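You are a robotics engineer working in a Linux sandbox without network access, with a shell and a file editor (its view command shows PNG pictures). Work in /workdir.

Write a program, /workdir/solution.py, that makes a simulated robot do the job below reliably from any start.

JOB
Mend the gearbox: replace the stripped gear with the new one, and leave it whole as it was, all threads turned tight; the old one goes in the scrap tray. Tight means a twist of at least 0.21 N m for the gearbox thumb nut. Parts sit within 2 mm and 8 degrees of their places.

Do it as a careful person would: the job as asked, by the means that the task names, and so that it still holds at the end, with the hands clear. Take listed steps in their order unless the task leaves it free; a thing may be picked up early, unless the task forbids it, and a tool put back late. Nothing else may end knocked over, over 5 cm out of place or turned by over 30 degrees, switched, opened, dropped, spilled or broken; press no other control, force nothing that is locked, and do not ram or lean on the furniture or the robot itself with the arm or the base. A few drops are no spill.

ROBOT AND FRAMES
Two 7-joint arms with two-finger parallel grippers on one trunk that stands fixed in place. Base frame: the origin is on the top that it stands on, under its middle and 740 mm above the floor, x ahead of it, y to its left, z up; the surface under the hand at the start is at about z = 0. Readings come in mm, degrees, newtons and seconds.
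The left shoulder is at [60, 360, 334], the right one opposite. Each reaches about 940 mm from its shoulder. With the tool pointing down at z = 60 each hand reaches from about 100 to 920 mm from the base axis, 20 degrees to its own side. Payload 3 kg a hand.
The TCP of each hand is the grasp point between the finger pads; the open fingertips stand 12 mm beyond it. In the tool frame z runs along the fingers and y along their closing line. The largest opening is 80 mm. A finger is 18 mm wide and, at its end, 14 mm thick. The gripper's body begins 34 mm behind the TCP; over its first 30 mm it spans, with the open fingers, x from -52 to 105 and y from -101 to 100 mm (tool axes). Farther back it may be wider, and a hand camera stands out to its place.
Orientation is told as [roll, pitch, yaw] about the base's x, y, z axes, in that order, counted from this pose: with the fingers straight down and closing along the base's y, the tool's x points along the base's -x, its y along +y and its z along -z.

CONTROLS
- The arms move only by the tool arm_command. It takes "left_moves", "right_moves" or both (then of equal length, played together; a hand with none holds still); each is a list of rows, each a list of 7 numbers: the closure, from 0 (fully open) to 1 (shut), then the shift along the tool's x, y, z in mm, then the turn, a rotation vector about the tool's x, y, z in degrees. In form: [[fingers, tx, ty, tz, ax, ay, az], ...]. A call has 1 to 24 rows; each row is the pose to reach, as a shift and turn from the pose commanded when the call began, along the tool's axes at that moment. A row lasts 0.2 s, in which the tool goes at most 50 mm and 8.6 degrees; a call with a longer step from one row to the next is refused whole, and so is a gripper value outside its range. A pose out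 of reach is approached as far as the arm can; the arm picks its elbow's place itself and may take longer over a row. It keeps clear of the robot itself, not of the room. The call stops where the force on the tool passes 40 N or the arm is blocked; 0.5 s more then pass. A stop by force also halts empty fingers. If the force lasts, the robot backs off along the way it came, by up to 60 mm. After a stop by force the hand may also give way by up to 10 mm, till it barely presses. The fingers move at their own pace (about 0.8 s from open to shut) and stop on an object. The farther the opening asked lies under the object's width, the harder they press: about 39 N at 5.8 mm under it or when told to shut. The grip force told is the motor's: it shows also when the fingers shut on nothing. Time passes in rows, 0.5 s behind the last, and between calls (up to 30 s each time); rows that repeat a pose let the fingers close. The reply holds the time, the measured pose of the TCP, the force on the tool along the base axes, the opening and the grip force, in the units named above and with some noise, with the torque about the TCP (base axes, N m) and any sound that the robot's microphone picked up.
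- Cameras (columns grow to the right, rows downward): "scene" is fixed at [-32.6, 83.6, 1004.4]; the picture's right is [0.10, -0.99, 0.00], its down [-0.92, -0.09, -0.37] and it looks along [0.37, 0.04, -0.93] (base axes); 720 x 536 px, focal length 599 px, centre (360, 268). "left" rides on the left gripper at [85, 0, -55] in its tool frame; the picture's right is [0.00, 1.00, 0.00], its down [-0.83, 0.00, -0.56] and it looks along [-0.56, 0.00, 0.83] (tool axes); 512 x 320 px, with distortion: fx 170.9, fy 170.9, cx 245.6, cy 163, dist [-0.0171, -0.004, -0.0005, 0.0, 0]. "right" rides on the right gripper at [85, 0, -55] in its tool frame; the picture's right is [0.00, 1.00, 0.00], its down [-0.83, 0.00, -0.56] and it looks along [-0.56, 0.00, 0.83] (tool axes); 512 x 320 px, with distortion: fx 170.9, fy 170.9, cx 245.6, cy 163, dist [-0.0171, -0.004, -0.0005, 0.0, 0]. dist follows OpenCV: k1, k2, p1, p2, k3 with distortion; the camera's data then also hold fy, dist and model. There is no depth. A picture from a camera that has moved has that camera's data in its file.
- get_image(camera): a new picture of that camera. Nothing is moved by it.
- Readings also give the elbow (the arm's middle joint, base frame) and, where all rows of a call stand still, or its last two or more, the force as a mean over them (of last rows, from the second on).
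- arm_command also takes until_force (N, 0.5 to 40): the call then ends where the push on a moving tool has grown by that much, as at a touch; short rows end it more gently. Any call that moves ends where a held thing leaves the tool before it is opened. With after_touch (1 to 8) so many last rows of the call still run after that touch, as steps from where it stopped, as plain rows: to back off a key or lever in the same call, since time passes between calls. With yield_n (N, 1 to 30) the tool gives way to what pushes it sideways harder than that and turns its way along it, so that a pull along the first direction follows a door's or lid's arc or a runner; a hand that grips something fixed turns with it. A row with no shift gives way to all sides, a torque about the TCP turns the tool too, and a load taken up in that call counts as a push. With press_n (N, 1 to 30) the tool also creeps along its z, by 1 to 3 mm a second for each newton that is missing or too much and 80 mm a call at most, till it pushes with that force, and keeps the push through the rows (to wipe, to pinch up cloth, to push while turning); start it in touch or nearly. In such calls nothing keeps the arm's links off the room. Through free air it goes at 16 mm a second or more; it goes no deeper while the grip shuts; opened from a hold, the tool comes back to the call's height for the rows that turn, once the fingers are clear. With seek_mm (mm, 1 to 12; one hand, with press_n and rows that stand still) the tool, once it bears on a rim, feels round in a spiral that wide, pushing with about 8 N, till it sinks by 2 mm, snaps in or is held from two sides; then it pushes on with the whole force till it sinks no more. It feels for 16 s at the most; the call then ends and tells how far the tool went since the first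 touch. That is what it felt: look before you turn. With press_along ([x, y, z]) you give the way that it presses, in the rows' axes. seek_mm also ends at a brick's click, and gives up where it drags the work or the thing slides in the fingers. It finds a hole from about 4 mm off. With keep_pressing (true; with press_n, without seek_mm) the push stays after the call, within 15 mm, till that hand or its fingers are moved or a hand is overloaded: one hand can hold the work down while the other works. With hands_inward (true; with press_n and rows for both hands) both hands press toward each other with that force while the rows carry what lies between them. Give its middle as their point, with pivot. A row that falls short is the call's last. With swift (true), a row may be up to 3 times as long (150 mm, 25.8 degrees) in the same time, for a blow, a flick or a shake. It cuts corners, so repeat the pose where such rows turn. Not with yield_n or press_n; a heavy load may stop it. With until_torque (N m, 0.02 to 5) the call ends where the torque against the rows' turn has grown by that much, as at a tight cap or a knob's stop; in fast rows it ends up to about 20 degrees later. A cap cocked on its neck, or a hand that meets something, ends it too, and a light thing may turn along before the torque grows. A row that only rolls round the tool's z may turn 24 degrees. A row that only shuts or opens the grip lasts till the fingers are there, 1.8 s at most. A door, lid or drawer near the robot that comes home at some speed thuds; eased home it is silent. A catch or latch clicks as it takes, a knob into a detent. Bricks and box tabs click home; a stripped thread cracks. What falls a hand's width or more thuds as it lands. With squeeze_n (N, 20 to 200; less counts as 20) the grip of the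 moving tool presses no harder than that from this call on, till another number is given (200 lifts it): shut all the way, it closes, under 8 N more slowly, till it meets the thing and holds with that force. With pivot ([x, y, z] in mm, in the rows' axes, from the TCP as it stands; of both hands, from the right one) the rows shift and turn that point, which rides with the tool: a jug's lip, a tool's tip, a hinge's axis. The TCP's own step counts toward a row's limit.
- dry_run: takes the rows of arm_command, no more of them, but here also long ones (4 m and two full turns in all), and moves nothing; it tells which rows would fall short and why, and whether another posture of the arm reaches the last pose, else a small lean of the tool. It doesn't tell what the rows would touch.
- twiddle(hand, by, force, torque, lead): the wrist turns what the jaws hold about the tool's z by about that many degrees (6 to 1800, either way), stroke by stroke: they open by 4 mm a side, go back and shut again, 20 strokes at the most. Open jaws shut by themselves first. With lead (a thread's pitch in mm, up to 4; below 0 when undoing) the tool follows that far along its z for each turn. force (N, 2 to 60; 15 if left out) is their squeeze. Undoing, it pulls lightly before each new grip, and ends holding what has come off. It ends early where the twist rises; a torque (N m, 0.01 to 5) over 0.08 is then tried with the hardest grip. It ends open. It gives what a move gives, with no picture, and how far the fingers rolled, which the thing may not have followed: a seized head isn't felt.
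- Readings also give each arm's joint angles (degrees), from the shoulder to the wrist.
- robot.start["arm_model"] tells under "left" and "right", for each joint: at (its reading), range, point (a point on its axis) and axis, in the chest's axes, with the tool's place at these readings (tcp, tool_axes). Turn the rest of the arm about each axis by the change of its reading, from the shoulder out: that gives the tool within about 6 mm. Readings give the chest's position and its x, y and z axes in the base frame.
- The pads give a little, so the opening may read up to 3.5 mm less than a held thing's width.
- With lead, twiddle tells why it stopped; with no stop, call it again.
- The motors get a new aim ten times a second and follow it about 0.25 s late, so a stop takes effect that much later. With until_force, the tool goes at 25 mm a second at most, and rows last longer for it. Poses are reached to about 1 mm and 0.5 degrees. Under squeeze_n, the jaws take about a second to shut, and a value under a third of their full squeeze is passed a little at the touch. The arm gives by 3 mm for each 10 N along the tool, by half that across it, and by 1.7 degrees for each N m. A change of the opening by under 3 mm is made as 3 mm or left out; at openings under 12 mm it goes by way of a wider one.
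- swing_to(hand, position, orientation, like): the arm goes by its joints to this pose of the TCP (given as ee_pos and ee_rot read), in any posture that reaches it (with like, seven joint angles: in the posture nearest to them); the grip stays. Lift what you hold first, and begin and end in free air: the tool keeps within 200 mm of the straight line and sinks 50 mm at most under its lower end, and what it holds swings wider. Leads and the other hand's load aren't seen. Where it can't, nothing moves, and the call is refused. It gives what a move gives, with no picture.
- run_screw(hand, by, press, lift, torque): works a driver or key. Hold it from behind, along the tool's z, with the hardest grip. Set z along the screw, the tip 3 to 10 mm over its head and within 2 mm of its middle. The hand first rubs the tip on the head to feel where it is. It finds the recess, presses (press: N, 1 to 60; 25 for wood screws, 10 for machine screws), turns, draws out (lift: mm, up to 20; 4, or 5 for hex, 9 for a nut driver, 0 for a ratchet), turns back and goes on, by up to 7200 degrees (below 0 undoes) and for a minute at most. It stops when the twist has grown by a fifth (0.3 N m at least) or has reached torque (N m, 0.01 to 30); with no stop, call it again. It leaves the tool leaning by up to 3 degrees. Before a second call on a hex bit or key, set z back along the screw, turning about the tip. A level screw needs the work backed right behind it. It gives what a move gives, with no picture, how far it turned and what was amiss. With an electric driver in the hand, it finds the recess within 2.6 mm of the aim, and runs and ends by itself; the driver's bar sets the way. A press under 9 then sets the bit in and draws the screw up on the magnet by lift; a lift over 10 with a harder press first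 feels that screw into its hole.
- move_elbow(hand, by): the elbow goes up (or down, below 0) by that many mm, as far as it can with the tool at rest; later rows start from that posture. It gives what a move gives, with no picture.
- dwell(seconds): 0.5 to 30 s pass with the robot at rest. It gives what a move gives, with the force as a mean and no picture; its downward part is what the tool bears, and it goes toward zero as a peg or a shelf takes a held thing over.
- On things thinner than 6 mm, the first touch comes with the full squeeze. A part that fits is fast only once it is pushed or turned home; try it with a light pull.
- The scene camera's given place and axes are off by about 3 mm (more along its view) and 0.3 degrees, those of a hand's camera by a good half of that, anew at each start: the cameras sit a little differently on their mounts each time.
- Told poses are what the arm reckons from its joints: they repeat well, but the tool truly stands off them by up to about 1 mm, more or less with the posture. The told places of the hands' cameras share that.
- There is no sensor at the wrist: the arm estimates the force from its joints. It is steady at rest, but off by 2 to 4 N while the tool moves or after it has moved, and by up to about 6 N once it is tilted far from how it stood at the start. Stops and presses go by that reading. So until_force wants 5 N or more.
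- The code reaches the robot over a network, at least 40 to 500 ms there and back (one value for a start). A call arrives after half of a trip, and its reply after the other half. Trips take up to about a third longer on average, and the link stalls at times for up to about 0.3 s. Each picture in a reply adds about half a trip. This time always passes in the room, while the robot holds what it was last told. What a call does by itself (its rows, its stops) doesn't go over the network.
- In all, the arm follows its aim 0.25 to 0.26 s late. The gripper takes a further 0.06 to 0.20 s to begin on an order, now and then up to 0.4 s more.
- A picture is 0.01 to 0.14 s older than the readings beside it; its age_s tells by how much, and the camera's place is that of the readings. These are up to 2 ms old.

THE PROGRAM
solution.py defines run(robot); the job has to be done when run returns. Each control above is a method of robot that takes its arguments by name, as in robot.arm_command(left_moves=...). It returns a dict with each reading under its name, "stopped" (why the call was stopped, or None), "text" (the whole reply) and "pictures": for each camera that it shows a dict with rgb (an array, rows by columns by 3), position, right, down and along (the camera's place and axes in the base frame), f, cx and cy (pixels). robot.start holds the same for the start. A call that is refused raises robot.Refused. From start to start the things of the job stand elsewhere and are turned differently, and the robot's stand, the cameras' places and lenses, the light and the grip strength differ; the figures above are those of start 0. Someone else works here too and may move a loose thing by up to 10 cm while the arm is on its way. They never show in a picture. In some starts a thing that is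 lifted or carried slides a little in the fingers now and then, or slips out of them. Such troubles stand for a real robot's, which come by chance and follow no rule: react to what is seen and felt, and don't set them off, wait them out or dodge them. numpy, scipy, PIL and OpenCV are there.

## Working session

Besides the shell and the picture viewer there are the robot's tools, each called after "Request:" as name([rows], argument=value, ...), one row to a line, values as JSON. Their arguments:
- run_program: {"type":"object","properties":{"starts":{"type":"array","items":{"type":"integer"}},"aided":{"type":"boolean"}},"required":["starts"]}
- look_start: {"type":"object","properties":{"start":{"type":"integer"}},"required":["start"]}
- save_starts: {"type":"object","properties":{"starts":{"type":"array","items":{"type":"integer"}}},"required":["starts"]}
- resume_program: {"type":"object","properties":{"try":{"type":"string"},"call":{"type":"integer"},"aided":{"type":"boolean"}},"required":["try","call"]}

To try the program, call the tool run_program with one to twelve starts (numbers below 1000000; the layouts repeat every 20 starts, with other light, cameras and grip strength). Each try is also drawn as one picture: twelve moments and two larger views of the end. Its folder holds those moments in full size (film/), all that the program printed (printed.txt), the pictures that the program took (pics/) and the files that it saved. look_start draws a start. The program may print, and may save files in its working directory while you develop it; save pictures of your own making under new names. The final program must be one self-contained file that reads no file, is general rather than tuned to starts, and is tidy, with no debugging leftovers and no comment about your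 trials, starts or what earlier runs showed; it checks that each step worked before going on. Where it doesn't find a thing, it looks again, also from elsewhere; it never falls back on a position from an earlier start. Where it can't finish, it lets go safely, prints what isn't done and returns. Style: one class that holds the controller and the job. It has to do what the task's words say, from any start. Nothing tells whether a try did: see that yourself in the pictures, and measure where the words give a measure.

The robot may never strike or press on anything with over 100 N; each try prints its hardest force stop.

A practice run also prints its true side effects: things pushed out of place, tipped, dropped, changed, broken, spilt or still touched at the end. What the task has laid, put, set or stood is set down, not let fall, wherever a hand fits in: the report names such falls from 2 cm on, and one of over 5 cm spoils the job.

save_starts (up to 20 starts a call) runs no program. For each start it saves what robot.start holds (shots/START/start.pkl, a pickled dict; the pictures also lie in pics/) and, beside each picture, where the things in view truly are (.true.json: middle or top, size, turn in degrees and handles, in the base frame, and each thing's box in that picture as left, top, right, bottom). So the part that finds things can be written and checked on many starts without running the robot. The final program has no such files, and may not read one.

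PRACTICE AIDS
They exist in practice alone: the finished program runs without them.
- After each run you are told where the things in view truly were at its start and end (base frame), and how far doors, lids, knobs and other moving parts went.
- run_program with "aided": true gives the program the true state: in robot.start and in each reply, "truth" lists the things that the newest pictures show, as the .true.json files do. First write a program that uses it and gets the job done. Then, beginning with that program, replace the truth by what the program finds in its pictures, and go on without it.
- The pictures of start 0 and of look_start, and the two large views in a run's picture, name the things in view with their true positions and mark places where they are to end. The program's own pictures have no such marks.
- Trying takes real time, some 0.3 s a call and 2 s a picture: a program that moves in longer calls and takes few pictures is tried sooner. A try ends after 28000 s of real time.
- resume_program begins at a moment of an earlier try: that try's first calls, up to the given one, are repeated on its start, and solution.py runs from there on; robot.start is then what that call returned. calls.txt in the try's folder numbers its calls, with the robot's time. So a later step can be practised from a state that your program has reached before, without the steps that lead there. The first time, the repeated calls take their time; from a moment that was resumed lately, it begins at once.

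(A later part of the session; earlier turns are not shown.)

```bash
cd /workdir/dev; sed -n 1,380p job.py
```

```text
# ---------------------------------------------------------------- the controller and the job

SIDES = {"left": 1, "right": -1}
OTHER = {"left": "right", "right": "left"}
SHOULDERS = {hand: np.array([60.0, 360.0 * side]) for hand, side in SIDES.items()}
TRAVEL_HEIGHT, SURVEY_HEIGHT = 120.0, 330.0
GATE = np.array([350.0, 0.0, 170.0])  # between the shoulders: here an arm rises or comes down
REST, REST_POSTURE = np.array([540.0, 330.0, 570.0]), [0, -10, 0, 95, 0, 95, 0]
AREA = np.array([310.0, 0.0]), np.array([300.0, 560.0])
SURVEY_POINTS = [(350, -50), (350, 120), (400, -130), (300, 20)]
GRIP_AXES = np.array([[0.0, 1, 0], [1, 0, 0], [0, 0, -1]])  # of a part held upright, in the tool's frame
PITCHES = range(-36, 61, 4)
APPROACH = 25.0
SHUT, LIGHT_GRIP = 0, NUT.width - 2
TIGHT, TIGHT_ENOUGH = 0.36, 0.27  # N m
ATTEMPTS = 14


# Points on the palm, the camera and the wrist, in the tool's frame.
HAND = np.array([[x, y, np.interp(x, (-52, -44, 72, 105), (-45, -34, -34, -56))]
                 for x in np.linspace(-52, 105, 22) for y in np.linspace(-101, 101, 28)]
                + [[*xy, z] for xy in ring(56) for z in range(-220, -60, 20)])

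# A tool pose, the pose and the width that a part has in the fingers there, by how much more they
# open on the way, and how welcome all that is.
Grip = namedtuple("Grip", "tool grasp width play bonus")


def fingers(opening):
    """Points on the fingers, which spread toward the palm, in the tool's frame."""
    return np.array([[x, side * (opening / 2 + y), z] for side in (1, -1) for x in (-9, -3, 3, 9) for z in range(12, -27, -6)
                     for y in np.linspace(np.interp(z, (-26, -7), (12, 0)), np.interp(z, (-26, -7, 12), (35, 16, 14)), 3)])


def way_up(tool):
    """The steepest direction in which the fingers can slide off a part."""
    way = UP - tool.R[2, 1] * tool.R[:, 1]
    return way / way[2]


def is_high(pose):
    return pose.p[2] > GATE[2] + 30


class Mishap(Exception):
    """A step has gone wrong, and may be tried again."""


class GearboxMender:
    """Works with one arm at a time, while the other waits high up."""

    def __init__(self, robot):
        self.robot, self.readings = robot, robot.start
        self.rigs, self.mounts, self.openings = {}, {}, {}
        for self.hand in SIDES:
            picture, tool = robot.start["pictures"][self.hand], self.tool()
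            self.rigs[self.hand] = Pose(to_local(tool, np.array(picture["position"])), camera_axes(picture) @ tool.R)
            self.openings[self.hand] = 80.0
        self.places = {}
        self.held = self.grasp = self.width = self.dropped = None
        self.free_mat = self.room = self.open_table = None
        self.views, self.tried_grips, self.searched = [], [], []
        self.in_doubt = False  # whether the part at hand may have tumbled

    # ------------------------------------------------------------ moving

    def reading(self, name):
        return self.readings[f"{self.hand}_{name}"]

    def tool(self):
        R = Rotation.from_euler("xyz", self.reading("ee_rot"), degrees=True).as_matrix()
        return Pose(np.array(self.reading("ee_pos"), float), R @ TOOL_DOWN)

    def call(self, control, **arguments):
        try:
            self.readings = getattr(self.robot, control)(**arguments)
        except self.robot.Refused as refusal:
            raise Mishap(f"a move was refused: {refusal}") from refusal

    def command(self, rows, **options):
        """Play rows of opening, shift and turn; tells why they were stopped, if they were."""
        moves = [[1 - opening / 80, *map(float, motion)] for opening, *motion in rows]
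        self.call("arm_command", **{f"{self.hand}_moves": moves}, **options)
        self.openings[self.hand] = rows[-1][0]
        if self.held:
            part = self.held
            self.places[part] = compose(self.tool(), self.grasp)
            if self.reading("gripper_width") < max(self.width - 5, 2):
                self.held, self.dropped = None, part
                raise Mishap(f"the {part.name} has slipped out of the fingers")
        return self.readings["stopped"]

    def roll(self, angles, **options):
        """Turn about the tool's axis through these angles, clockwise as seen from above."""
        return self.command([(self.openings[self.hand], 0, 0, 0, 0, 0, angle) for angle in angles], **options)

    def set_fingers(self, opening):
        self.command([(opening, 0, 0, 0, 0, 0, 0)])

    def follow(self, waypoints, step=40, **options):
        """Go in straight lines through the waypoints; tells why the arm was stopped, if it was."""
        start = last = self.tool()
        path = []
        for goal in waypoints:
            distance, angle = gap(last, goal)
            count = int(max(distance / step, angle / 8)) + 1
            path += [between(last, goal, k / count) for k in range(1, count + 1)]
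            last = goal
        while path:
            leg, path = path[:22], path[22:]
            steps = [compose(inverse(start), pose) for pose in leg]
            if stopped := self.command([(self.openings[self.hand], *p, *turn_vector(R)) for p, R in steps], **options):
                return stopped
            start = leg[-1]
        return None

    def feel(self, shift, step=1.5, force=7):
        """Go slowly by a shift in the base frame; tells whether something was met on the way."""
        tool = self.tool()
        return bool(self.follow([Pose(tool.p + shift, tool.R)], step, until_force=force))

    def miss(self, goal):
        return max(gap(self.tool(), goal))

    def settle(self, goal):
        """Go to a pose nearby and correct what the arm has missed it by."""
        self.follow([goal], 10)
        for _ in range(3):
            tool = self.tool()
            if apart(tool, goal) < 0.5 and self.miss(goal) < 1.2:
                return
            if np.linalg.norm(self.reading("contact_force")) > 14:
                raise Mishap("the hand has met something")
            self.follow([between(tool, goal, 0.6)])
        if self.miss(goal) > 2.5:
            raise Mishap("the hand cannot be set in place")

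    def reach_margin(self, xy, hand=None):
        """How far points lie inside the ring that an arm works well in."""
        radius = np.linalg.norm(xy[..., :2] - SHOULDERS[hand or self.hand], axis=-1)
        return np.minimum(radius - 325, 810 - radius)

    def easy_yaw(self, xy):
        """The tool's yaw at a point with the wrist in the middle of its range."""
        return bearing(xy[:2] - SHOULDERS[self.hand]) - 12 * SIDES[self.hand]

    def wrist_turn(self, pose):
        """How far a pose is turned from the easy yaw; the wrist goes farther one way than the other."""
        middle = -33 * SIDES[self.hand]
        return middle + wrap(heading(pose.R @ TOOL_DOWN) - self.easy_yaw(pose.p) - middle)

    def strain(self, pose):
        """How awkward a pose is for the wrist, which turns within limits and leans best away from the shoulder."""
        turned = -SIDES[self.hand] * self.wrist_turn(pose)
        outward, sideways, _ = np.degrees(-pose.R[:, 2]) @ turn(bearing(pose.p[:2] - SHOULDERS[self.hand]) * UP)
        return (np.interp(turned, (-147, -115, -97, -67, 0, 67, 97, 185, 213), (600, 130, 35, 4, 0, 4, 35, 75, 600))
                + 8 * max(-outward - 6, 0) + 0.04 * sideways ** 2)

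    def travel(self, goal):
        """Go up, across above all things and wide of the shoulder, and then gently down to a pose."""
        start = self.tool()
        up, down = (raised(pose, max(TRAVEL_HEIGHT - pose.p[2], 0)) for pose in (start, goal))
        # A repeated pose keeps the arm from cutting the corner there.
        waypoints = [up, up] if up.p[2] > start.p[2] + 3 else []
        wrist_turns = self.wrist_turn(start), self.wrist_turn(goal)
        changes_level = is_high(start) != is_high(goal)
        if changes_level or apart(start, goal) > 60 or np.ptp(wrist_turns) > 120:
            middle = GATE if changes_level else (up.p + down.p) / 2
            xy = away_from(SHOULDERS[self.hand], middle[:2], 330)
            waypoints.append(pointing_down(xy, middle[2], self.easy_yaw(xy) + np.mean(wrist_turns)))
        stopped = self.follow([*waypoints, down])
        if not stopped and goal.p[2] < down.p[2] - 3:
            stopped = self.follow([goal], 5, until_force=14)
        if stopped or self.miss(goal) > 8:
            raise Mishap("the hand did not get where it was sent")

    def rest(self):
        """Take the arm out of the other's way, with its elbow tucked in."""
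        if not is_high(self.tool()):
            self.travel(pointing_down(GATE[:2], GATE[2], self.easy_yaw(GATE)))
        place = REST * [1, SIDES[self.hand], 1]
        self.call("swing_to", hand=self.hand, position=place.tolist(), orientation=[0, 0, 0], like=REST_POSTURE)
        if np.linalg.norm(self.tool().p - place) > 20:
            raise Mishap("the arm did not get out of the way")

    def use(self, hand):
        if hand != self.hand:
            self.rest()
            self.hand, self.views = hand, []

    def best_hand(self, *poses):
        """The hand that reaches all these poses best; the one at work if it reaches them at all."""
        margins = {hand: min(self.reach_margin(pose.p, hand) for pose in poses) for hand in SIDES}
        hand = self.hand if margins[self.hand] >= 0 else max(margins, key=margins.get)
        return hand, margins[hand]

    def roomiest(self, grips, part):
        """Of these grips on a part, the one that leaves most room for fingers, palm and wrist."""
        bodies, best, best_merit = self.bodies(part), None, -np.inf
        eases = [grip.bonus - self.strain(grip.tool) for grip in grips]
        for k in np.argsort(eases)[::-1]:
            if eases[k] <= best_merit:
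                break
            grip = grips[k]
            hand = to_base(grip.tool, HAND)
            finger_gap = clearance(bodies, to_base(grip.tool, fingers(grip.width + grip.play))).min()
            merit = (eases[k] - 60 * sum(max(gap(grip.tool, tried)) < 15 for tried in self.tried_grips)
                     + np.interp(finger_gap, (-30, 0, 2, 6), (-3000, -200, -48, 0))
                     + np.interp(clearance(bodies, hand).min(), (-70, 5, 12), (-4600, -100, 0))
                     + np.interp(self.on_map(self.room, hand).min(), (-200, 0, 25), (-1700, -100, 0)))
            if merit > best_merit:
                best, best_merit = grip, merit
        return best

    # ------------------------------------------------------------ looking

    def look(self):
        picture = self.robot.get_image(camera=self.hand)["pictures"][self.hand]
        return make_view(picture, self.tool().p, self.rigs[self.hand], self.mounts.get(self.hand, np.zeros(6)),
                         self.reading("gripper_width") + 5)

    def bodies(self, but=None):
        return [(pose, thing.solids) for thing, pose in self.places.items() if thing is not but]

    def on_map(self, layer, points):
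        cells = np.moveaxis(points[..., :2] - AREA[0] + AREA[1], -1, 0) / CELL
        return ndimage.map_coordinates(layer, cells, order=1, cval=-50)

    def on_stud(self, thing):
        return apart(self.places[thing], self.places[GEARBOX]) < 3 and tilt(self.places[thing]) < 6

    def height(self, part):
        return self.places[part].p[2] - self.places[GEARBOX].p[2]

    def seat(self, part, height=None):
        return compose(self.places[GEARBOX], upright([0, 0], part.seat if height is None else height))

    def note_gearbox(self, pose):
        """Take a new pose of the gearbox, which carries along what is on its stud."""
        motion = compose(pose, inverse(self.places[GEARBOX]))
        for thing in [thing for thing in self.places if thing is not self.held and self.on_stud(thing)]:
            self.places[thing] = compose(motion, self.places[thing])

    def survey(self, wanted=None):
        """Find the gearbox, the trays and the free mat from high above, and the part that is wanted."""
        for xy in SURVEY_POINTS:
            self.travel(pointing_down(np.array(xy) * [1, -SIDES[self.hand]], SURVEY_HEIGHT, lean=(0, 20)))
            view = self.look()
            found = {thing: likely_places(view, thing, *AREA) for thing in (GEARBOX, SCRAP_TRAY, SPARES_TRAY)}
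            found = {thing: places[0][1] for thing, places in found.items() if places and places[0][0] > 0.55}
            if GEARBOX not in found or SCRAP_TRAY not in found:
                continue
            gearbox = fit([view], GEARBOX, found.pop(GEARBOX), (4, 4, 0, 0, 0, 4), self.bodies(GEARBOX)).pose
            self.places.setdefault(GEARBOX, gearbox)
            self.note_gearbox(gearbox)
            self.places.update(found)
            self.map_table(view)
            if wanted is None:
                return
            if place := next((lead for lead in self.leads(view, wanted) if not self.was_searched(lead)), None):
                self.places[wanted] = place
                return
        self.searched = []
        raise Mishap(f"the {wanted.name if wanted else 'gearbox or the scrap tray'} is not to be seen")

    def map_table(self, view):
        """Note how far each point is from anything on the mat, from what is foreign to the job and from tall things."""
        points = at_height(level_grid(*AREA), 0)
        bare = ndimage.median_filter(plan_view(view, "mat", points), 3) > 0.5
        foreign = ~bare & ~hidden(self.bodies(), points, camera(view)[0], 14)
        self.free_mat = distance_from(~bare)
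        if self.open_table is None:
            self.open_table = distance_from(foreign)
        # Tall things are those that are wider than any part and reach to the border of the map.
        patches, _ = ndimage.label(distance_from(np.pad(foreign, 14, constant_values=True)) < -30)
        self.room = distance_from(patches == patches[0, 0])[14:-14, 14:-14] - 30

    def was_searched(self, place):
        return any(apart(place, other) < 40 for other in self.searched)

    def leads(self, view, part):
        """The places where a picture from high above suggests a part, the likeliest first."""
        if place := self.search(view, part, *AREA, least_quality=0.2):
            yield place
        grid = level_grid(*AREA)
        shown = colour_space(view, part, at_height(grid, 10)[:, :, None], self.places[GEARBOX])[..., 0]
        shown = ndimage.gaussian_filter(shown, part.solids[-1].half_x / 4 / CELL) * (np.minimum(self.open_table, self.room) > 3)
        for xy in grid[shown > 0.2][np.argsort(-shown[shown > 0.2])]:
            yield upright(xy, 0)
        if part in self.places:
            yield self.seat(part)

    def search(self, view, part, middle, half_size, least_quality=0.6):
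        """Where a picture shows a part lying upright on the table; None if nowhere."""
        gearbox, fits = (self.places[GEARBOX], GEARBOX.solids), []

        def allowed(points):
            free = self.on_map(np.minimum(self.open_table, self.room) if self.in_doubt else self.room, points) > 10
            return free & ~hidden([gearbox], points, camera(view)[0])

        for score, guess in likely_places(view, part, middle, half_size, 2, allowed):
            found = fit([view], part, guess, (3, 3, 2, 2, 2, 4 if part is BAR else 0), self.bodies(part))
            if found.quality >= least_quality:
                fits.append((score + found.quality, found.pose))
        return max(fits, key=lambda entry: entry[0])[1] if fits else None

    def search_askew(self, views, part):
        """Where pictures from several sides show a part, whichever way up it lies; None if nowhere."""
        bodies, grid = self.bodies(part), level_grid(self.places[part].p[:2], (130, 130))
        cells = np.stack([at_height(grid, z) for z in np.arange(-5, 115, CELL)], 2)
        taken = (clearance(bodies, cells) < -1) | (cells[..., 2] < -1) | (self.on_map(self.room, cells) < -20)
        spaces = [np.where(taken, -2, colour_space(view, part, cells, self.places[GEARBOX])) for view in views]
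        rate, dense = coverage(views, part, cells, spaces), ndimage.gaussian_filter(np.mean(spaces, 0), 1.5)
        model, slack = two_faced(part), np.array([4, 4, 4, 15, 15, 10 if part is BAR else 0])
        best, best_merit = None, 0.52
        for guess in climb(rate, cells[dense >= dense.max() - 0.5]):
            rough = fit(views, model, compose(guess, upright([0, 0], -rim_centre(part)[2])), slack, bodies).pose
            for pose in (rough, turned_over(part, rough))[:1 if part is BAR else 2]:
                pose, quality, _ = fit(views, model, pose, slack / 2, bodies)
                points = to_base(pose, skin(part))
                support = min(points[:, 2].min(), clearance(bodies, points).min())
                covered = rate(to_base(pose, rim_centre(part))[None], pose.R[None])[0]
                merit = quality + 0.5 * covered - 0.06 * np.clip(abs(support) - 1.5, 0, 8)
                if merit > best_merit:
                    best, best_merit = pose, merit
        return turned_over(part, best) if best and part is BAR and tilt(best) > 90 else best

    def search_stud(self, view, part):
        """Where a picture shows a part on the stud; None if it is not there."""
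        slack = (0.3, 0.3, 3, 1, 1, 2 if part is BAR else 0)
        found = best_fit(fit([view], part, self.seat(part, height), slack, self.bodies(part))
                         for height in np.arange(part.seat, STUD_TOP + 2, 6))
        if found.quality < 0.6:
            return None
        local = compose(inverse(self.places[GEARBOX]), found.pose)
        return spun(self.seat(part, max(local.p[2], part.seat)), heading(local.R))

    def viewpoint(self, place, swing=0):
        """A pose from which the camera sees a place, drawn back from tall things as far as need be."""
        yaw, inward = self.easy_yaw(place.p) + swing, direction(bearing(GATE - place.p))
        poses = [pointing_down(place.p[:2] + 25 * direction(yaw + more) + back * inward, TRAVEL_HEIGHT, yaw + more)
                 for back in range(0, 150, 15) for more in (0, 25, -25)]
        return max(poses, key=lambda pose: min(self.on_map(self.room, to_base(pose, HAND)).min(), -10))

    def measure_gearbox(self, view):
        """Measure the gearbox anew from close by, unless a fallen part may be covering it."""
        found = fit([view], GEARBOX, self.places[GEARBOX], (3, 3, 0, 0, 0, 3), self.bodies(GEARBOX))
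        if found.quality >= 0.6:
            self.note_gearbox(found.pose)
        elif not self.in_doubt:
            self.survey()
            raise Mishap("the gearbox is not where it was")

    def measure_loose(self, view, part):
        """Measure a loose part anew, from close by and from where it was found."""
        slack = (3, 3, 5, 4, 4, 3 if part is BAR else 0)
        place, quality, _ = fit([*self.views, view], part, self.places[part], slack, self.bodies(part))
        if quality < 0.6:
            raise Mishap(f"the {part.name} is no longer where it was")
        self.places[part] = place if tilt(place) > 3 else upright(place.p[:2], max(place.p[2], 0), heading(place.R))

    def calibrate(self):
        """Learn how the hand's camera sits on its mount, from three views of the gearbox."""
        gearbox, views = self.places[GEARBOX], []
        for swing in (75, 0, -75):
            yaw = self.easy_yaw(gearbox.p) + swing
            self.travel(pointing_down(gearbox.p[:2] + 35 * direction(yaw), TRAVEL_HEIGHT, yaw))
            views.append(self.look())
        for _ in range(2):
            gearbox, quality, mount = fit(views, GEARBOX, gearbox, (5, 5, 1, 0, 0, 4), self.bodies(GEARBOX),
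                                          (2, 2, 2, 0.3, 0.3, 0.3))
        if quality < 0.6:
            self.survey()
            raise Mishap("the gearbox is not where it was")
        self.mounts[self.hand] = mount
        self.note_gearbox(gearbox)

    def examine(self, part):
```

```bash
cd /workdir/dev; sed -n 380,760p job.py
```

```text
    def examine(self, part):
        """Look for a part round its last place, from three sides if need be; None if it is not there."""
        self.views = []
        for swing in (0, 70, -70):
            self.travel(self.viewpoint(self.places[part], swing))
            view = self.look()
            self.views.append(view)
            if apart(self.places[part], self.places[GEARBOX]) < 100:
                self.measure_gearbox(view)
                if place := self.search_stud(view, part):
                    return place
            if not self.in_doubt and (place := self.search(view, part, self.places[part].p[:2], (150, 150))):
                return place
        return self.search_askew(self.views, part)

    def locate(self, part, onward):
        """Find a part from above, with the hand that is to take it on to the pose onward."""
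        for _ in range(6):
            if self.was_searched(self.places[part]):
                self.survey(part)
            hand, margin = self.best_hand(self.places[part], onward)
            self.use(hand if margin >= 0 else self.best_hand(self.places[part])[0])
            if self.hand not in self.mounts and self.reach_margin(self.places[GEARBOX].p) >= 0:
                self.calibrate()
            last = self.places[part]
            self.searched.append(last)
            if place := self.examine(part):
                change = heading(place.R.T @ last.R)
                self.places[part] = spun(place, change - wrap(change, part.period))
                if apart(place, last) < 40:
                    self.in_doubt, self.searched = tilt(place) > 5, []
                    return
        raise Mishap(f"the {part.name} was not found")

    def holds_square(self):
        return self.width < self.held.width + 3 and gap(self.grasp, Pose(UP, GRIP_AXES))[1] < 3.5

    def measure_grasp(self, view):
        """See how the held part lies in the fingers, where it may have slid or tipped."""
        part, tool = self.held, view["tool"]
        slides = (Pose(np.array([aside, 0, down]), np.eye(3)) for aside, down in product((0, 4, -4), (0, 4, 8)))
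        found = best_fit(fit([view], part, compose(tool, compose(slide, self.grasp)), (0.2, 2, 2, 3, 0.1, 0.1))
                         for slide in slides)
        seen = compose(inverse(tool), found.pose)
        if found.quality < 0.6 or tilt(seen) < 176.5:
            raise Mishap(f"the {part.name} does not lie well in the fingers")
        self.grasp = Pose(np.where(np.abs(seen.p - self.grasp.p) > 0.8, seen.p, self.grasp.p), self.grasp.R)
        self.places[part] = compose(self.tool(), self.grasp)

    def meshing_turn(self, view):
        """The turn at which the middle gear's teeth fall between those of both its neighbours."""
        total = 0j
        for neighbour in (PINION, PLATFORM):
            phase = tooth_phase([view], neighbour, self.places[GEARBOX], self.bodies())
            total += np.exp(1j * np.radians(180 - phase * neighbour.teeth))
        return np.degrees(np.angle(total)) / 24

    # ------------------------------------------------------------ taking and putting

    def plain_grips(self, part, place, play, grasp=None):
        """The grips along a part's axis, one for each turn that leaves it looking the same."""
        grasp = grasp or Pose(part.depth * UP, GRIP_AXES)
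        return [Grip(compose(spun(place, yaw), inverse(grasp)), grasp, part.width, play, 150 * (part is BAR and yaw == 0))
                for yaw in np.arange(0, 360, part.period)]

    def spans(self, part, place):
        """Where fingers can close on a part: the line, the middle, how far behind that the tool stays, and a bonus.

        Fingers that close along neither a diameter nor the axis turn the part in a way that is not known."""
        level, middle = at_height(direction(np.arange(0, 180, 15)), 0), skin(part)[:, 2].max() / 2 * UP
        if part is BAR:
            diameters, level = [place.R[:, 0]], []
        elif 8 < tilt(place) < 172:
            diameters = [np.cross(UP, place.R[:, 2]) / np.sin(np.radians(tilt(place)))]
        else:
            diameters, level = level, []
        for along in (0, 18, -18, 34, -34) if part is BAR else (0,):
            for axes, centre, backs, bonus in ((diameters, rim_centre(part), (4, 9), 0), ([place.R[:, 2]], middle, (4, 9, 16), 0),
                                               (level, middle, (4, 9), -250)):
                for axis, back in product(axes, backs):
                    yield axis, to_base(place, centre + [0, along, 0]), back, bonus - 2 * back - 0.7 * abs(along)

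    def other_grips(self, part, place):
        """The grips across a loose part's rim or faces, which are the better the more they lean toward its top."""
        foot, grips = lowest(part, place), []
        for (axis, centre, back, bonus), way in product(self.spans(part, place), (1, -1)):
            roll, width = way * np.degrees(np.arcsin(np.clip(axis[2], -1, 1))), np.ptp(skin(part) @ place.R.T @ axis)
            for pitch in PITCHES if abs(roll) < 50 else ():
                tool = pointing_down(centre[:2], centre[2], bearing(way * axis) - 90, (np.clip(roll, -30, 30), pitch))
                tool = compose(tool, upright([0, 0], -back))
                tool = raised(tool, max(foot + 2 - to_base(tool, fingers(width))[:, 2].min(), 0))
                if to_base(tool, HAND)[:, 2].min() > min(foot, TRAY_FLOOR) + 2:
                    grasp = compose(inverse(tool), place)
                    worth = bonus - 80 - 2 * (180 - tilt(grasp))
                    grips += [Grip(tool, grasp, width, 14, worth), Grip(tool, grasp, width, 6, worth - 25)]
        return grips

    def ways_to_grip(self, part):
        place = self.places[part]
        if self.on_stud(part):
            return self.plain_grips(part, place, part.play)
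        plain = self.plain_grips(part, place, 14) if tilt(place) < 35 else []
        return plain + [grip._replace(play=6, bonus=grip.bonus - 25) for grip in plain] + self.other_grips(part, place)

    def nearest(self, grips, pose):
        return min(grips, key=lambda grip: sum(gap(grip.tool, pose)))

    def reach_for(self, part):
        """Set the open fingers round a part, after a last look at it from close by; tells the grip."""
        grip = self.roomiest(self.ways_to_grip(part), part)
        self.tried_grips.append(grip.tool)
        self.set_fingers(grip.width + grip.play)
        self.travel(Pose(grip.tool.p + APPROACH * way_up(grip.tool), grip.tool.R))
        last = self.places[part]
        if self.on_stud(part):
            self.measure_gearbox(self.look())
        elif tilt(last) < 35:
            self.measure_loose(self.look(), part)
        goal = compose(self.places[part], compose(inverse(last), grip.tool))
        self.settle(Pose(goal.p + APPROACH * way_up(goal), goal.R))
        self.feel(-APPROACH * way_up(goal), step=2.5, force=8)
        if self.tool().p[2] > goal.p[2] + 3.5:
            raise Mishap(f"the fingers met something beside the {part.name}")
        return grip

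    def pick(self, part):
        grip = self.reach_for(part)
        if part is NUT and self.on_stud(part):
            self.run_nut(-1)
        self.set_fingers(SHUT)
        self.width = self.reading("gripper_width")
        if not (4 if self.in_doubt else grip.width - 5) < self.width < grip.width + (6 if self.in_doubt else 1.5):
            raise Mishap(f"the fingers did not close well on the {part.name}")
        along, _, depth = to_local(self.tool(), self.places[part].p)
        self.held, self.grasp = part, Pose(np.array([along, grip.grasp.p[1], depth]), grip.grasp.R)
        self.dropped, self.tried_grips = None, []
        self.lift()

    def lift(self):
        """Draw the held part straight up, off the gearbox or off the table."""
        part = self.held
        foot = lowest(part, self.places[part])
        if self.feel((STUD_TOP + 6 - foot if foot > BODY.top - 5 else 15) * UP, step=3, force=12):
            self.release()
            raise Mishap(f"the {part.name} is stuck")

    def release(self):
        part, self.held = self.held, None
        self.set_fingers(self.width + 1 + part.play)

    def ways_to_set_down(self, spots, floor):
        """The held part's grips at these spots (pairs of a bonus and a point), the better the more upright it is."""
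        part, tools = self.held, []
        for lean in [(0, pitch) for pitch in PITCHES] + [(24, 0), (-24, 0)]:
            tool = pointing_down([0, 0], 0, 0, lean)
            tool = raised(tool, floor - lowest(part, compose(tool, self.grasp)))
            if lean == (0, 0) or to_base(tool, HAND)[:, 2].min() > floor + 1.5:
                tools.append((tilt(compose(tool, self.grasp)), lean, tool))
        unleant = next(askew for askew, lean, _ in tools if lean == (0, 0))
        grips = []
        for (askew, _, tool), (bonus, xy), yaw in product(tools, spots, range(0, 360, 15)):
            if askew <= unleant:
                goal = compose(upright(xy, 0, yaw), tool)
                change = heading(self.places[GEARBOX].R.T @ goal.R @ self.grasp.R)
                keeps_ends = 75 * direction(change)[0] * (part is BAR)
                grips.append(Grip(goal, self.grasp, self.width, part.play, bonus + keeps_ends - 3 * askew))
        return grips

    def set_down(self, spots, floor):
        part = self.held
        goal = self.roomiest(self.ways_to_set_down(spots, floor), part).tool
        self.travel(raised(goal, TRAVEL_HEIGHT - goal.p[2]))
        if not self.feel((goal.p[2] + 14 - TRAVEL_HEIGHT) * UP, step=5, force=10):
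            self.feel(-20 * UP)
        if self.tool().p[2] > goal.p[2] + 13:
            self.tried_grips.append(goal)
            self.survey()
            raise Mishap(f"something is in the way where the {part.name} was to lie")
        self.release()

    def park(self, onward=GEARBOX):
        """Set the held part down on free mat, in reach of the hand that is to take it onward."""
        grid, gearbox = level_grid(*AREA)[::8, ::8].reshape(-1, 2), self.places[GEARBOX]
        from_gearbox = outside(BODY, to_local(gearbox, at_height(grid, 0))[:, :2])
        margins = [self.on_map(self.free_mat, grid) - (60 if self.held is BAR else 40), self.on_map(self.room, grid) - 105,
                   from_gearbox - 90]
        margins += [self.reach_margin(grid, hand) - 20 for hand in (self.hand, self.best_hand(self.places[onward])[0])]
        margins += [np.linalg.norm(grid - shoulder, axis=1) - 230 for shoulder in SHOULDERS.values()]
        margins += [np.linalg.norm(grid - place.p[:2], axis=1) - 100
                    for thing, place in self.places.items() if thing is not self.held]
        merit = np.min(margins, axis=0).clip(None, 8) - 0.06 * from_gearbox
        self.set_down([(5 * merit[k], grid[k]) for k in np.argsort(-merit)[:10]], 0)

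    def scrap(self):
        for _ in range(4):
            last = self.places[SCRAP_TRAY]
            self.travel(self.viewpoint(last))
            found = likely_places(self.look(), SCRAP_TRAY, last.p[:2], (130, 130))
            if not found or found[0][0] < 0.6:
                self.survey()
                continue
            tray = self.places[SCRAP_TRAY] = found[0][1]
            if apart(tray, last) < 25:
                return self.set_down([(0, tray.p[:2])], TRAY_FLOOR)
        raise Mishap("the scrap tray was not found")

    def fit_on(self):
        """Slide the held part down the stud to its seat; the nut is then run down its thread."""
        part = self.held
        if not self.holds_square():
            return self.park()
        seated = self.roomiest(self.plain_grips(part, self.seat(part), part.play, self.grasp), part).tool
        self.travel(raised(seated, STUD_TOP + 13 - part.seat))
        view = self.look()
        self.measure_gearbox(view)
        self.measure_grasp(view)
        above = spun(self.seat(part, STUD_TOP + 5), self.meshing_turn(view) if part is NEW_GEAR else 0)
        self.settle(self.nearest(self.plain_grips(part, above, part.play, self.grasp), self.tool()).tool)

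        end = THREAD_START if part is NUT else part.seat
        for attempt in range(1, 6):
            self.feel((end - 4 - self.height(part)) * UP)
            if self.height(part) < end + 2.5:
                break
            if self.height(part) < PINION.top + 4:
                self.roll(attempt * np.array([1.5, 3, 1.5, 0, -1.5, -3, -1.5, 0]), press_n=5)
            else:
                self.roll([0, 0], press_n=7, seek_mm=2 + attempt)
        else:
            self.lift()
            raise Mishap(f"the {part.name} does not go down the stud")
        if part is NUT:
            self.roll(np.linspace(0, 90 + self.wrist_turn(self.tool()), 10), press_n=4)
        self.release()
        if part is NUT:
            self.run_nut(1)

    # ------------------------------------------------------------ the nut

    def turn_back(self, wrist_turn, foot):
        """Open the fingers, turn the wrist back and set them level with the nut."""
        opening = NUT.width + NUT.play
        tool = self.tool()
        back, sink = self.wrist_turn(tool) - wrist_turn, tool.p[2] - self.seat(NUT, foot).p[2] - NUT.depth
        rows = [(opening, 0, 0, 0, 0, 0, angle) for angle in np.linspace(0, back, int(abs(back) / 23) + 2)]
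        if self.command(rows + [(opening, 0, 0, sink, 0, 0, back)]):
            raise Mishap("the fingers met something beside the thumb nut")

    def run_nut(self, way):
        """Turn the nut by half turns until it is seen off its thread (way -1) or nearly down (way 1)."""
        end, grip, spare_strokes, near = (NUT.seat, LIGHT_GRIP, -1, 2) if way > 0 else (THREAD_START, SHUT, 2, 0.8)
        for _ in range(3):
            start = min(self.height(NUT), THREAD_START)
            for stroke in range(int(abs(end - start) / (LEAD / 2)) + spare_strokes):
                foot = min(start - way * stroke * LEAD / 2, THREAD_START)
                self.turn_back(way * 90, foot)
                catching = dict(press_n=4) if way > 0 and foot > THREAD_START - LEAD else {}
                if self.command([(grip, 0, 0, 0, 0, 0, angle) for angle in np.linspace(0, way * 180, 9)], **catching):
                    raise Mishap("the thumb nut does not turn")
            self.turn_back(0, end)
            view = self.look()
            self.measure_gearbox(view)
            if not (place := self.search_stud(view, NUT)):
                break
            self.places[NUT] = place
            if way * (self.height(NUT) - end) < near:
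                return
        raise Mishap("the thumb nut has not got to the end of its thread")

    def twist(self, angle):
        """Turn on by a little and read the torque against that."""
        self.roll([angle])
        return self.reading("ft_torque")[2]

    def tighten(self):
        """Turn the nut on in small steps; tells whether it was felt to be tight and then seen on its seat."""
        if not self.bring(NUT, GEARBOX, self.is_seated, self.fit_on):
            return False
        self.reach_for(NUT)
        for _ in range(5):
            self.turn_back(90, NUT.seat)
            idle = np.mean([self.twist(3) for _ in range(6)])
            self.set_fingers(SHUT)
            twists, strained = [0] * 4, 0
            while self.wrist_turn(self.tool()) > -90 and np.mean(twists[-4:]) < TIGHT and strained < 16:
                twists.append(self.twist(3 if max(twists[-2:]) > 0.2 else 10) - idle)
                strained += np.mean(twists[-4:]) > TIGHT_ENOUGH
            self.set_fingers(NUT.width + NUT.play)
            if np.mean(twists[-4:]) >= TIGHT or strained >= 8:
                self.locate(NUT, self.places[GEARBOX])
                return self.is_seated(NUT, 1.3)
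        return False

    # ------------------------------------------------------------ the job

    def is_aside(self, part):
        place = self.places[part]
        return outside(BODY, to_local(self.places[GEARBOX], place.p)[:2]) > 0 and tilt(place) < 10

    def is_scrapped(self, part):
        points = to_local(self.places[SCRAP_TRAY], to_base(self.places[part], skin(part)))
        return part is not self.dropped and np.abs(points[:, :2]).max() < 67 and points[:, 2].min() < TRAY_FLOOR + 6

    def is_seated(self, part, within=2.2):
        return self.on_stud(part) and self.height(part) < part.seat + within

    def bring(self, part, onward, arrived, deliver):
        """Tells whether a part is seen to have arrived; if it has not, takes it there or to the other hand."""
        self.locate(part, self.places[onward])
        if arrived(part):
            return True
        self.pick(part)
        if self.best_hand(self.places[onward])[0] == self.hand:
            deliver()
        else:
            self.park(onward)
        return False

    def find_things(self):
        self.hand = "left"
        self.use("right")
        self.survey(NEW_GEAR)
        self.places.update({part: self.seat(part) for part in (NUT, BAR, OLD_GEAR)})
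        return True

    def free_hand(self):
        """Get out of whatever a step that went wrong has left the hand in."""
        if not self.held and self.openings[self.hand] < NUT.width:
            self.set_fingers(max(self.reading("gripper_width"), NUT.width) + NUT.play)
        if self.in_doubt and self.tool().p[2] < TRAVEL_HEIGHT - 10:
            self.follow([raised(self.tool(), 12)], 4)
        if self.held:
            self.park()

    def attempt(self, step):
        """Repeat a step until it tells that it is done."""
        for _ in range(ATTEMPTS):
            try:
                self.free_hand()
                if step():
                    return True
            except Mishap as mishap:
                print(f"Trying again: {mishap}.")
                self.in_doubt = True
        return False

    def stand_clear(self):
        self.rest()
        return True

    def let_go(self):
        """Lower a part that could not be put anywhere until it touches, and leave it there."""
        try:
            self.feel(-self.tool().p[2] * UP, step=5, force=10)
            self.release()
            self.rest()
        except Mishap as mishap:
            print(f"Giving up: {mishap}.")

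    def mend(self):
        steps = {
            "find the gearbox, the new gear and the scrap tray": self.find_things,
            "take off the thumb nut": partial(self.bring, NUT, GEARBOX, self.is_aside, self.park),
            "take off the bridge bar": partial(self.bring, BAR, GEARBOX, self.is_aside, self.park),
            "scrap the stripped gear": partial(self.bring, OLD_GEAR, SCRAP_TRAY, self.is_scrapped, self.scrap),
            "fit the new gear": partial(self.bring, NEW_GEAR, GEARBOX, self.is_seated, self.fit_on),
            "put the bridge bar back": partial(self.bring, BAR, GEARBOX, self.is_seated, self.fit_on),
            "put the thumb nut back and turn it tight": self.tighten,
        }
        to_do = list(steps)
        while to_do and self.attempt(steps[to_do[0]]):
            to_do.pop(0)
        if not self.attempt(self.stand_clear):
            to_do.append("take the hand clear")
        if self.held:
            self.let_go()
        print(f"Not done: {'; '.join(to_do)}." if to_do else "The gearbox is mended.")


def run(robot):
    GearboxMender(robot).mend()
```

```bash
cd /workdir/dev; cat dbg.py; echo ------; cat inj.py; echo ------; cat t23.py; echo -----; cat ds.py; echo ----; cat mk.sh mkinj.sh; cat t24.py
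```

```text
# ---- development only
import time as _time
np.set_printoptions(precision=1, suppress=True, linewidth=220)
_log = open('log.txt', 'w')
def _L(*a):
    print(*a, file=_log, flush=True)
def _P(p):
    return 'None' if p is None else f"{np.round(p.p,1)} yaw {heading(p.R):.1f} tilt {tilt(p):.1f}"
_fit = fit
def fit(views, thing, guess, slack, others=(), mount_slack=(0,) * 6):
    r = _fit(views, thing, guess, slack, others, mount_slack)
    _L('      fit', thing.name, len(views), 'q %.2f' % r.quality, _P(r.pose), '| from', _P(guess), *([np.round(r.mount, 2).tolist()] if max(mount_slack) else []))
    return r
MAXM = 6
class Abort(Exception): pass
class Dev(GearboxMender):
    n = 0
    emax = 0
    def call(self, control, **o):
        try:
            return super().call(control, **o)
        finally:
            self.n += 1; t = self.tool(); rows = o.pop(self.hand + '_moves', []); r = self.readings
            E = np.array(self.reading('elbow')); self.emax = max(self.emax, abs(E[1]))
            extra = [l for l in r['text'].split('\n') if not l.startswith(('left_', 'right_', 'chest', 't:', 'stopped')) and not any(k in l for k in ('mean', 'stops so', 'joints allow', 'head pan'))]
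            _L(f"   #{self.n} t{r['t']:.0f} {self.hand[0]}", f'n{len(rows)}' if rows else control, (o if rows else '') or '', t.p, self.reading('ee_rot'), 'F', self.reading('contact_force'), 'Tz', self.reading('ft_torque')[2], 'w', self.reading('gripper_width'), 'Ey %.0f' % E[1], (r['stopped'] or '').split(';')[0], *extra)
    truth = None
    def true(self, part):
        return [(t['centre'], t['tilt']) for t in self.truth or [] if part.name in t['name']]
    def twist(self, a):
        r = super().twist(a); self.tw = getattr(self, 'tw', []) + [r]; return r
    def look(self):
        v = super().look(); self.n += 1
        import pickle; pickle.dump(dict(n=self.n, hand=self.hand, tcp=self.tool().p, w=self.reading('gripper_width'), mount=v['mount'], pic={k: v[k] for k in 'rgb position right down along f fy cx cy dist'.split()}, rig=tuple(self.rigs[self.hand]), places={t.name: tuple(p) for t, p in self.places.items()}, truth=self.truth), open(f'look{self.n:03d}.pkl', 'wb')) if self.in_doubt else None
        _L(f'   #{self.n} look', self.hand, 'w', self.reading('gripper_width'), 'tcp', v['tool'].p.tolist())
        return v
def _wrap(name):
    f = getattr(GearboxMender, name)
    def g(self, *a, **k):
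        if name not in ('roomiest', 'use', 'release'): _L('>', name, *[getattr(x, 'name', '') for x in a if isinstance(x, Thing)])
        try: r = f(self, *a, **k)
        except Mishap as m:
            if name in ('bring', 'tighten', 'find_things') and m is not getattr(self, 'lastm', None): self.lastm = m; _L('!! MISHAP', m); self.mis = getattr(self, 'mis', 0) + 1
            if getattr(self, 'mis', 0) >= MAXM: raise Abort(m)
            raise
        if name in ('locate',): _L('   =', _P(self.places[a[0]]), 'mid', to_base(self.places[a[0]], a[0].solids[-1].top / 2 * UP if a[0] in (NUT, BAR) else 11 * UP), 'TRUE', self.true(a[0]))
        if name == 'roomiest': _L('   =', r.tool.p, 'turn %.0f' % self.wrist_turn(r.tool), 'lean', np.degrees(np.arcsin(r.tool.R[2, :2])), 'play',r.play,'w %.0f bonus %.0f strain %.0f' % (r.width, r.bonus, self.strain(r.tool)), 'of', len(a[0]))
        if name in ('measure_grasp', 'pick'): _L('   grasp', self.grasp.p, turn_vector(GRIP_AXES.T @ self.grasp.R))
        if name in ('meshing_turn', 'tighten'): _L('   =', r)
        return r
    setattr(Dev, name, g)
for _n in 'roomiest search_askew survey calibrate locate measure_grasp meshing_turn reach_for pick lift release set_down park scrap fit_on run_nut tighten bring use find_things'.split(): _wrap(_n)
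DEV = Dev
def run(robot):
    d = DEV(robot); gi = robot.get_image
    def get_image(**k):
        r = gi(**k); d.truth = r.get('truth'); return r
    class Proxy:
        def __getattr__(self, k): return get_image if k == 'get_image' else getattr(robot, k)
    d.robot = Proxy()
    try: d.mend()
    except Abort as a: print('ABORT', a)
    print('t', d.readings['t'], 'calls', d.n, 'emax', d.emax, 'twists', getattr(d, 'tw', [])[-8:])
------


# ---- deliberate drops, to practise recovery
MAXM = 18
ATTEMPTS = 18
class Inj(Dev):
    def __init__(self, robot):
        super().__init__(robot)
        self.rng = np.random.default_rng(int(robot.start['pictures']['scene']['rgb'].sum()) + SEED)
        self.budget = dict(BUDGET)
    def lift(self):
        super().lift()
        part, g = self.held, self.rng
        if self.budget.get(part, 0) and self.holds_square():
            self.budget[part] -= 1
            stud = self.places[GEARBOX].p[:2]
            xy = stud + g.normal(0, 25, 2)
            if g.random() > OVER:
                while True:
                    xy = stud + direction(g.uniform(0, 360)) * g.uniform(70, 220)
                    if self.on_map(self.room, xy[None])[0] > 100 and self.reach_margin(xy) > 0: break
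            pitch = g.choice(LEANS)
            _L('** DROP', part.name, xy - stud, pitch)
            self.travel(pointing_down(xy, 120, self.easy_yaw(xy) + g.uniform(-40, 40), (0, pitch)))
            w = self.width + 6; d = g.normal(0, 6, 2)
            self.held = None
            self.command([(w, *(d * k), 0, 0, 0, 0) for k in range(1, 5)])
            self.held = part
            self.set_fingers(SHUT)
    def tighten(self):
        return self.bring(NUT, GEARBOX, self.is_seated, self.fit_on)
DEV = Inj
------
from ds import *
import full,time,sys
from multiprocessing import Pool
LOG=[]
_fit=full.fit
def fit2(*a,**k):
    r=_fit(*a,**k); LOG.append(r); return r
full.fit=fit2
_cv=full.coverage
SC=[]
def cv_(*a):
    r=_cv(*a); SC[:]=[r]; return r
full.coverage=cv_
def stub(d):
    m=GearboxMender.__new__(GearboxMender); m.places={TH[k]:Pose(*v) for k,v in d['places'].items()}
    m.room=m.open_table=np.full(level_grid(*AREA).shape[:2],100.); m.hand=d['hand']; m.in_doubt=True; m.tried_grips=[]; m.held=None
    return m
def one(g):
    run,name,ds=g; part=TH[name]; m=stub(ds[-1]); t=time.time(); LOG.clear()
    p=m.search_askew([mkview(d) for d in ds],part)
    T=next((true(d,name) for d in ds[::-1] if true(d,name)),None); mid=skin(part)[:,2].max()/2*UP
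    o=f"{run} {name} {ds[-1]['n']} T {T and (T['centre'],T['tilt'],T['yaw'])} -> "+(f"{to_base(p,mid)} tilt {tilt(p):.0f} ax {bearing(p.R[:,2]):.0f}" if p else 'None')+' %.0fs'%(time.time()-t)
    if V:
        rows=[(SC[0](to_base(f.pose,rim_centre(part))[None],f.pose.R[None])[0],f) for k,f in enumerate(LOG) if k%(2 if part is BAR else 3)]
        for sc,f in sorted(rows,key=lambda r:-r[0]/2-r[1].quality)[:6]: o+=f"\n      sc {sc:.2f} q {f.quality:.2f} tilt {tilt(f.pose):.0f} {to_base(f.pose,mid)} low {lowest(part,f.pose):.1f}"
    return o
V='-v' in sys.argv
if __name__=='__main__':
    G=[]
    for a in sys.argv[1:]:
        if a=='-v': continue
        r,*ns=a.split(':'); G+=[g for g in groups(r) if not ns or str(g[2][-1]['n']) in ns]
    with Pool(2) as p:
        for o in p.imap(one,G): print(o)
-----
import pickle,glob,re,sys
import numpy as np, cv2
from full import *
np.set_printoptions(precision=1,suppress=True,linewidth=200)
TH={t.name:t for t in (GEARBOX,SCRAP_TRAY,SPARES_TRAY,NUT,BAR,OLD_GEAR,NEW_GEAR)}
def mkview(d):
    return make_view(d['pic'],d['tcp'],Pose(*d['rig']),d['mount'],d['w']+5)
def true(d,name):
    t=[t for t in d['truth'] or [] if name in t['name']]
    return t[0] if t else None
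def groups(run):
    """triples of looks that were followed by search_askew"""
    out=[];looks=[]
    for l in open(f'/workdir/runs/{run}/log.txt'):
        m=re.match(r'\s+#(\d+) look',l)
        if m: looks.append(int(m.group(1)))
        if l.startswith('> search_askew'):
            try: out.append((run,l.split(' ',2)[2].strip(),[pickle.load(open(f'/workdir/runs/{run}/look{n:03d}.pkl','rb')) for n in looks[-3:]]))
            except FileNotFoundError: pass
    return out
def crop(v,p,half=28,sc=5,im=None):
    c=np.round(project(v,np.array(p,float))).astype(int); im=v['rgb'] if im is None else im
    pad=cv2.copyMakeBorder(im,400,400,400,400,cv2.BORDER_CONSTANT)
    c=np.clip(c,-300,700)+400
    return cv2.resize(pad[c[1]-half:c[1]+half,c[0]-half:c[0]+half],(2*half*sc,2*half*sc),interpolation=cv2.INTER_CUBIC)
def montage(ims,path,cols):
    h,w=ims[0].shape[:2]; rows=(len(ims)+cols-1)//cols; M=np.zeros((rows*h,cols*w,3),np.uint8)
    for k,i in enumerate(ims): M[k//cols*h:k//cols*h+h,k%cols*w:k%cols*w+w]=i
    cv2.imwrite(path,M[...,::-1])
----
#!/bin/bash
cd /workdir/dev; cat core.py job.py > full.py
if [ "$1" = final ]; then cp full.py ../solution.py; else cat full.py dbg.py > ../solution.py; fi
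python -m pyflakes full.py 2>/dev/null; python -c "import full"
#!/bin/bash
cd /workdir/dev; ./mk.sh; (cat full.py dbg.py inj.py; echo "$1") > ../solution.py
from ds import *
from t23 import stub
import time
def plan(run,n,name,sv):
    g=[g for g in groups(run) if g[2][-1]['n']==n][0]; d=g[2][-1]; m=stub(d); part=TH[name]
    m.open_table=None
    import glob
    from ld import load
    f=sorted(glob.glob(f'/workdir/runs/{run}/pics/*_right.png'))
    f=[x for x in f if abs(load(x)['tool'].p[2]-330)<5][:1] if 0 else [x for x in f[:4] if abs(load(x)['tool'].p[2]-330)<5]
    m.map_table(load(f[0],85))
    m.places[part]=m.search_askew([mkview(x) for x in g[2]],part)
    t=time.time(); G=m.ways_to_grip(part); t1=time.time(); r=m.roomiest(G,part); B=m.bodies(part); H=to_base(r.tool,HAND)
    print(run,n,len(G),'%.1f %.1fs'%(t1-t,time.time()-t1),r.tool.p,'turn %.0f'%m.wrist_turn(r.tool),'lean',np.degrees(np.arcsin(r.tool.R[2,:2])),'w',r.width,'play',r.play,'bonus %.0f strain %.0f'%(r.bonus,m.strain(r.tool)),'gaps f %.1f h %.1f room %.0f'%(clearance(B,to_base(r.tool,fingers(r.width+r.play))).min(),clearance(B,H).min(),m.on_map(m.room,H).min()),'grasp',r.grasp.p)
if __name__=='__main__':
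    for a in (('019_start0',59,'thumb nut'),('019_start3',68,'thumb nut'),('019_start5',68,'thumb nut'),('019_start5',115,'bridge bar'),('019_start13',63,'thumb nut'),('019_start13',103,'bridge bar')): plan(*a,0)
```

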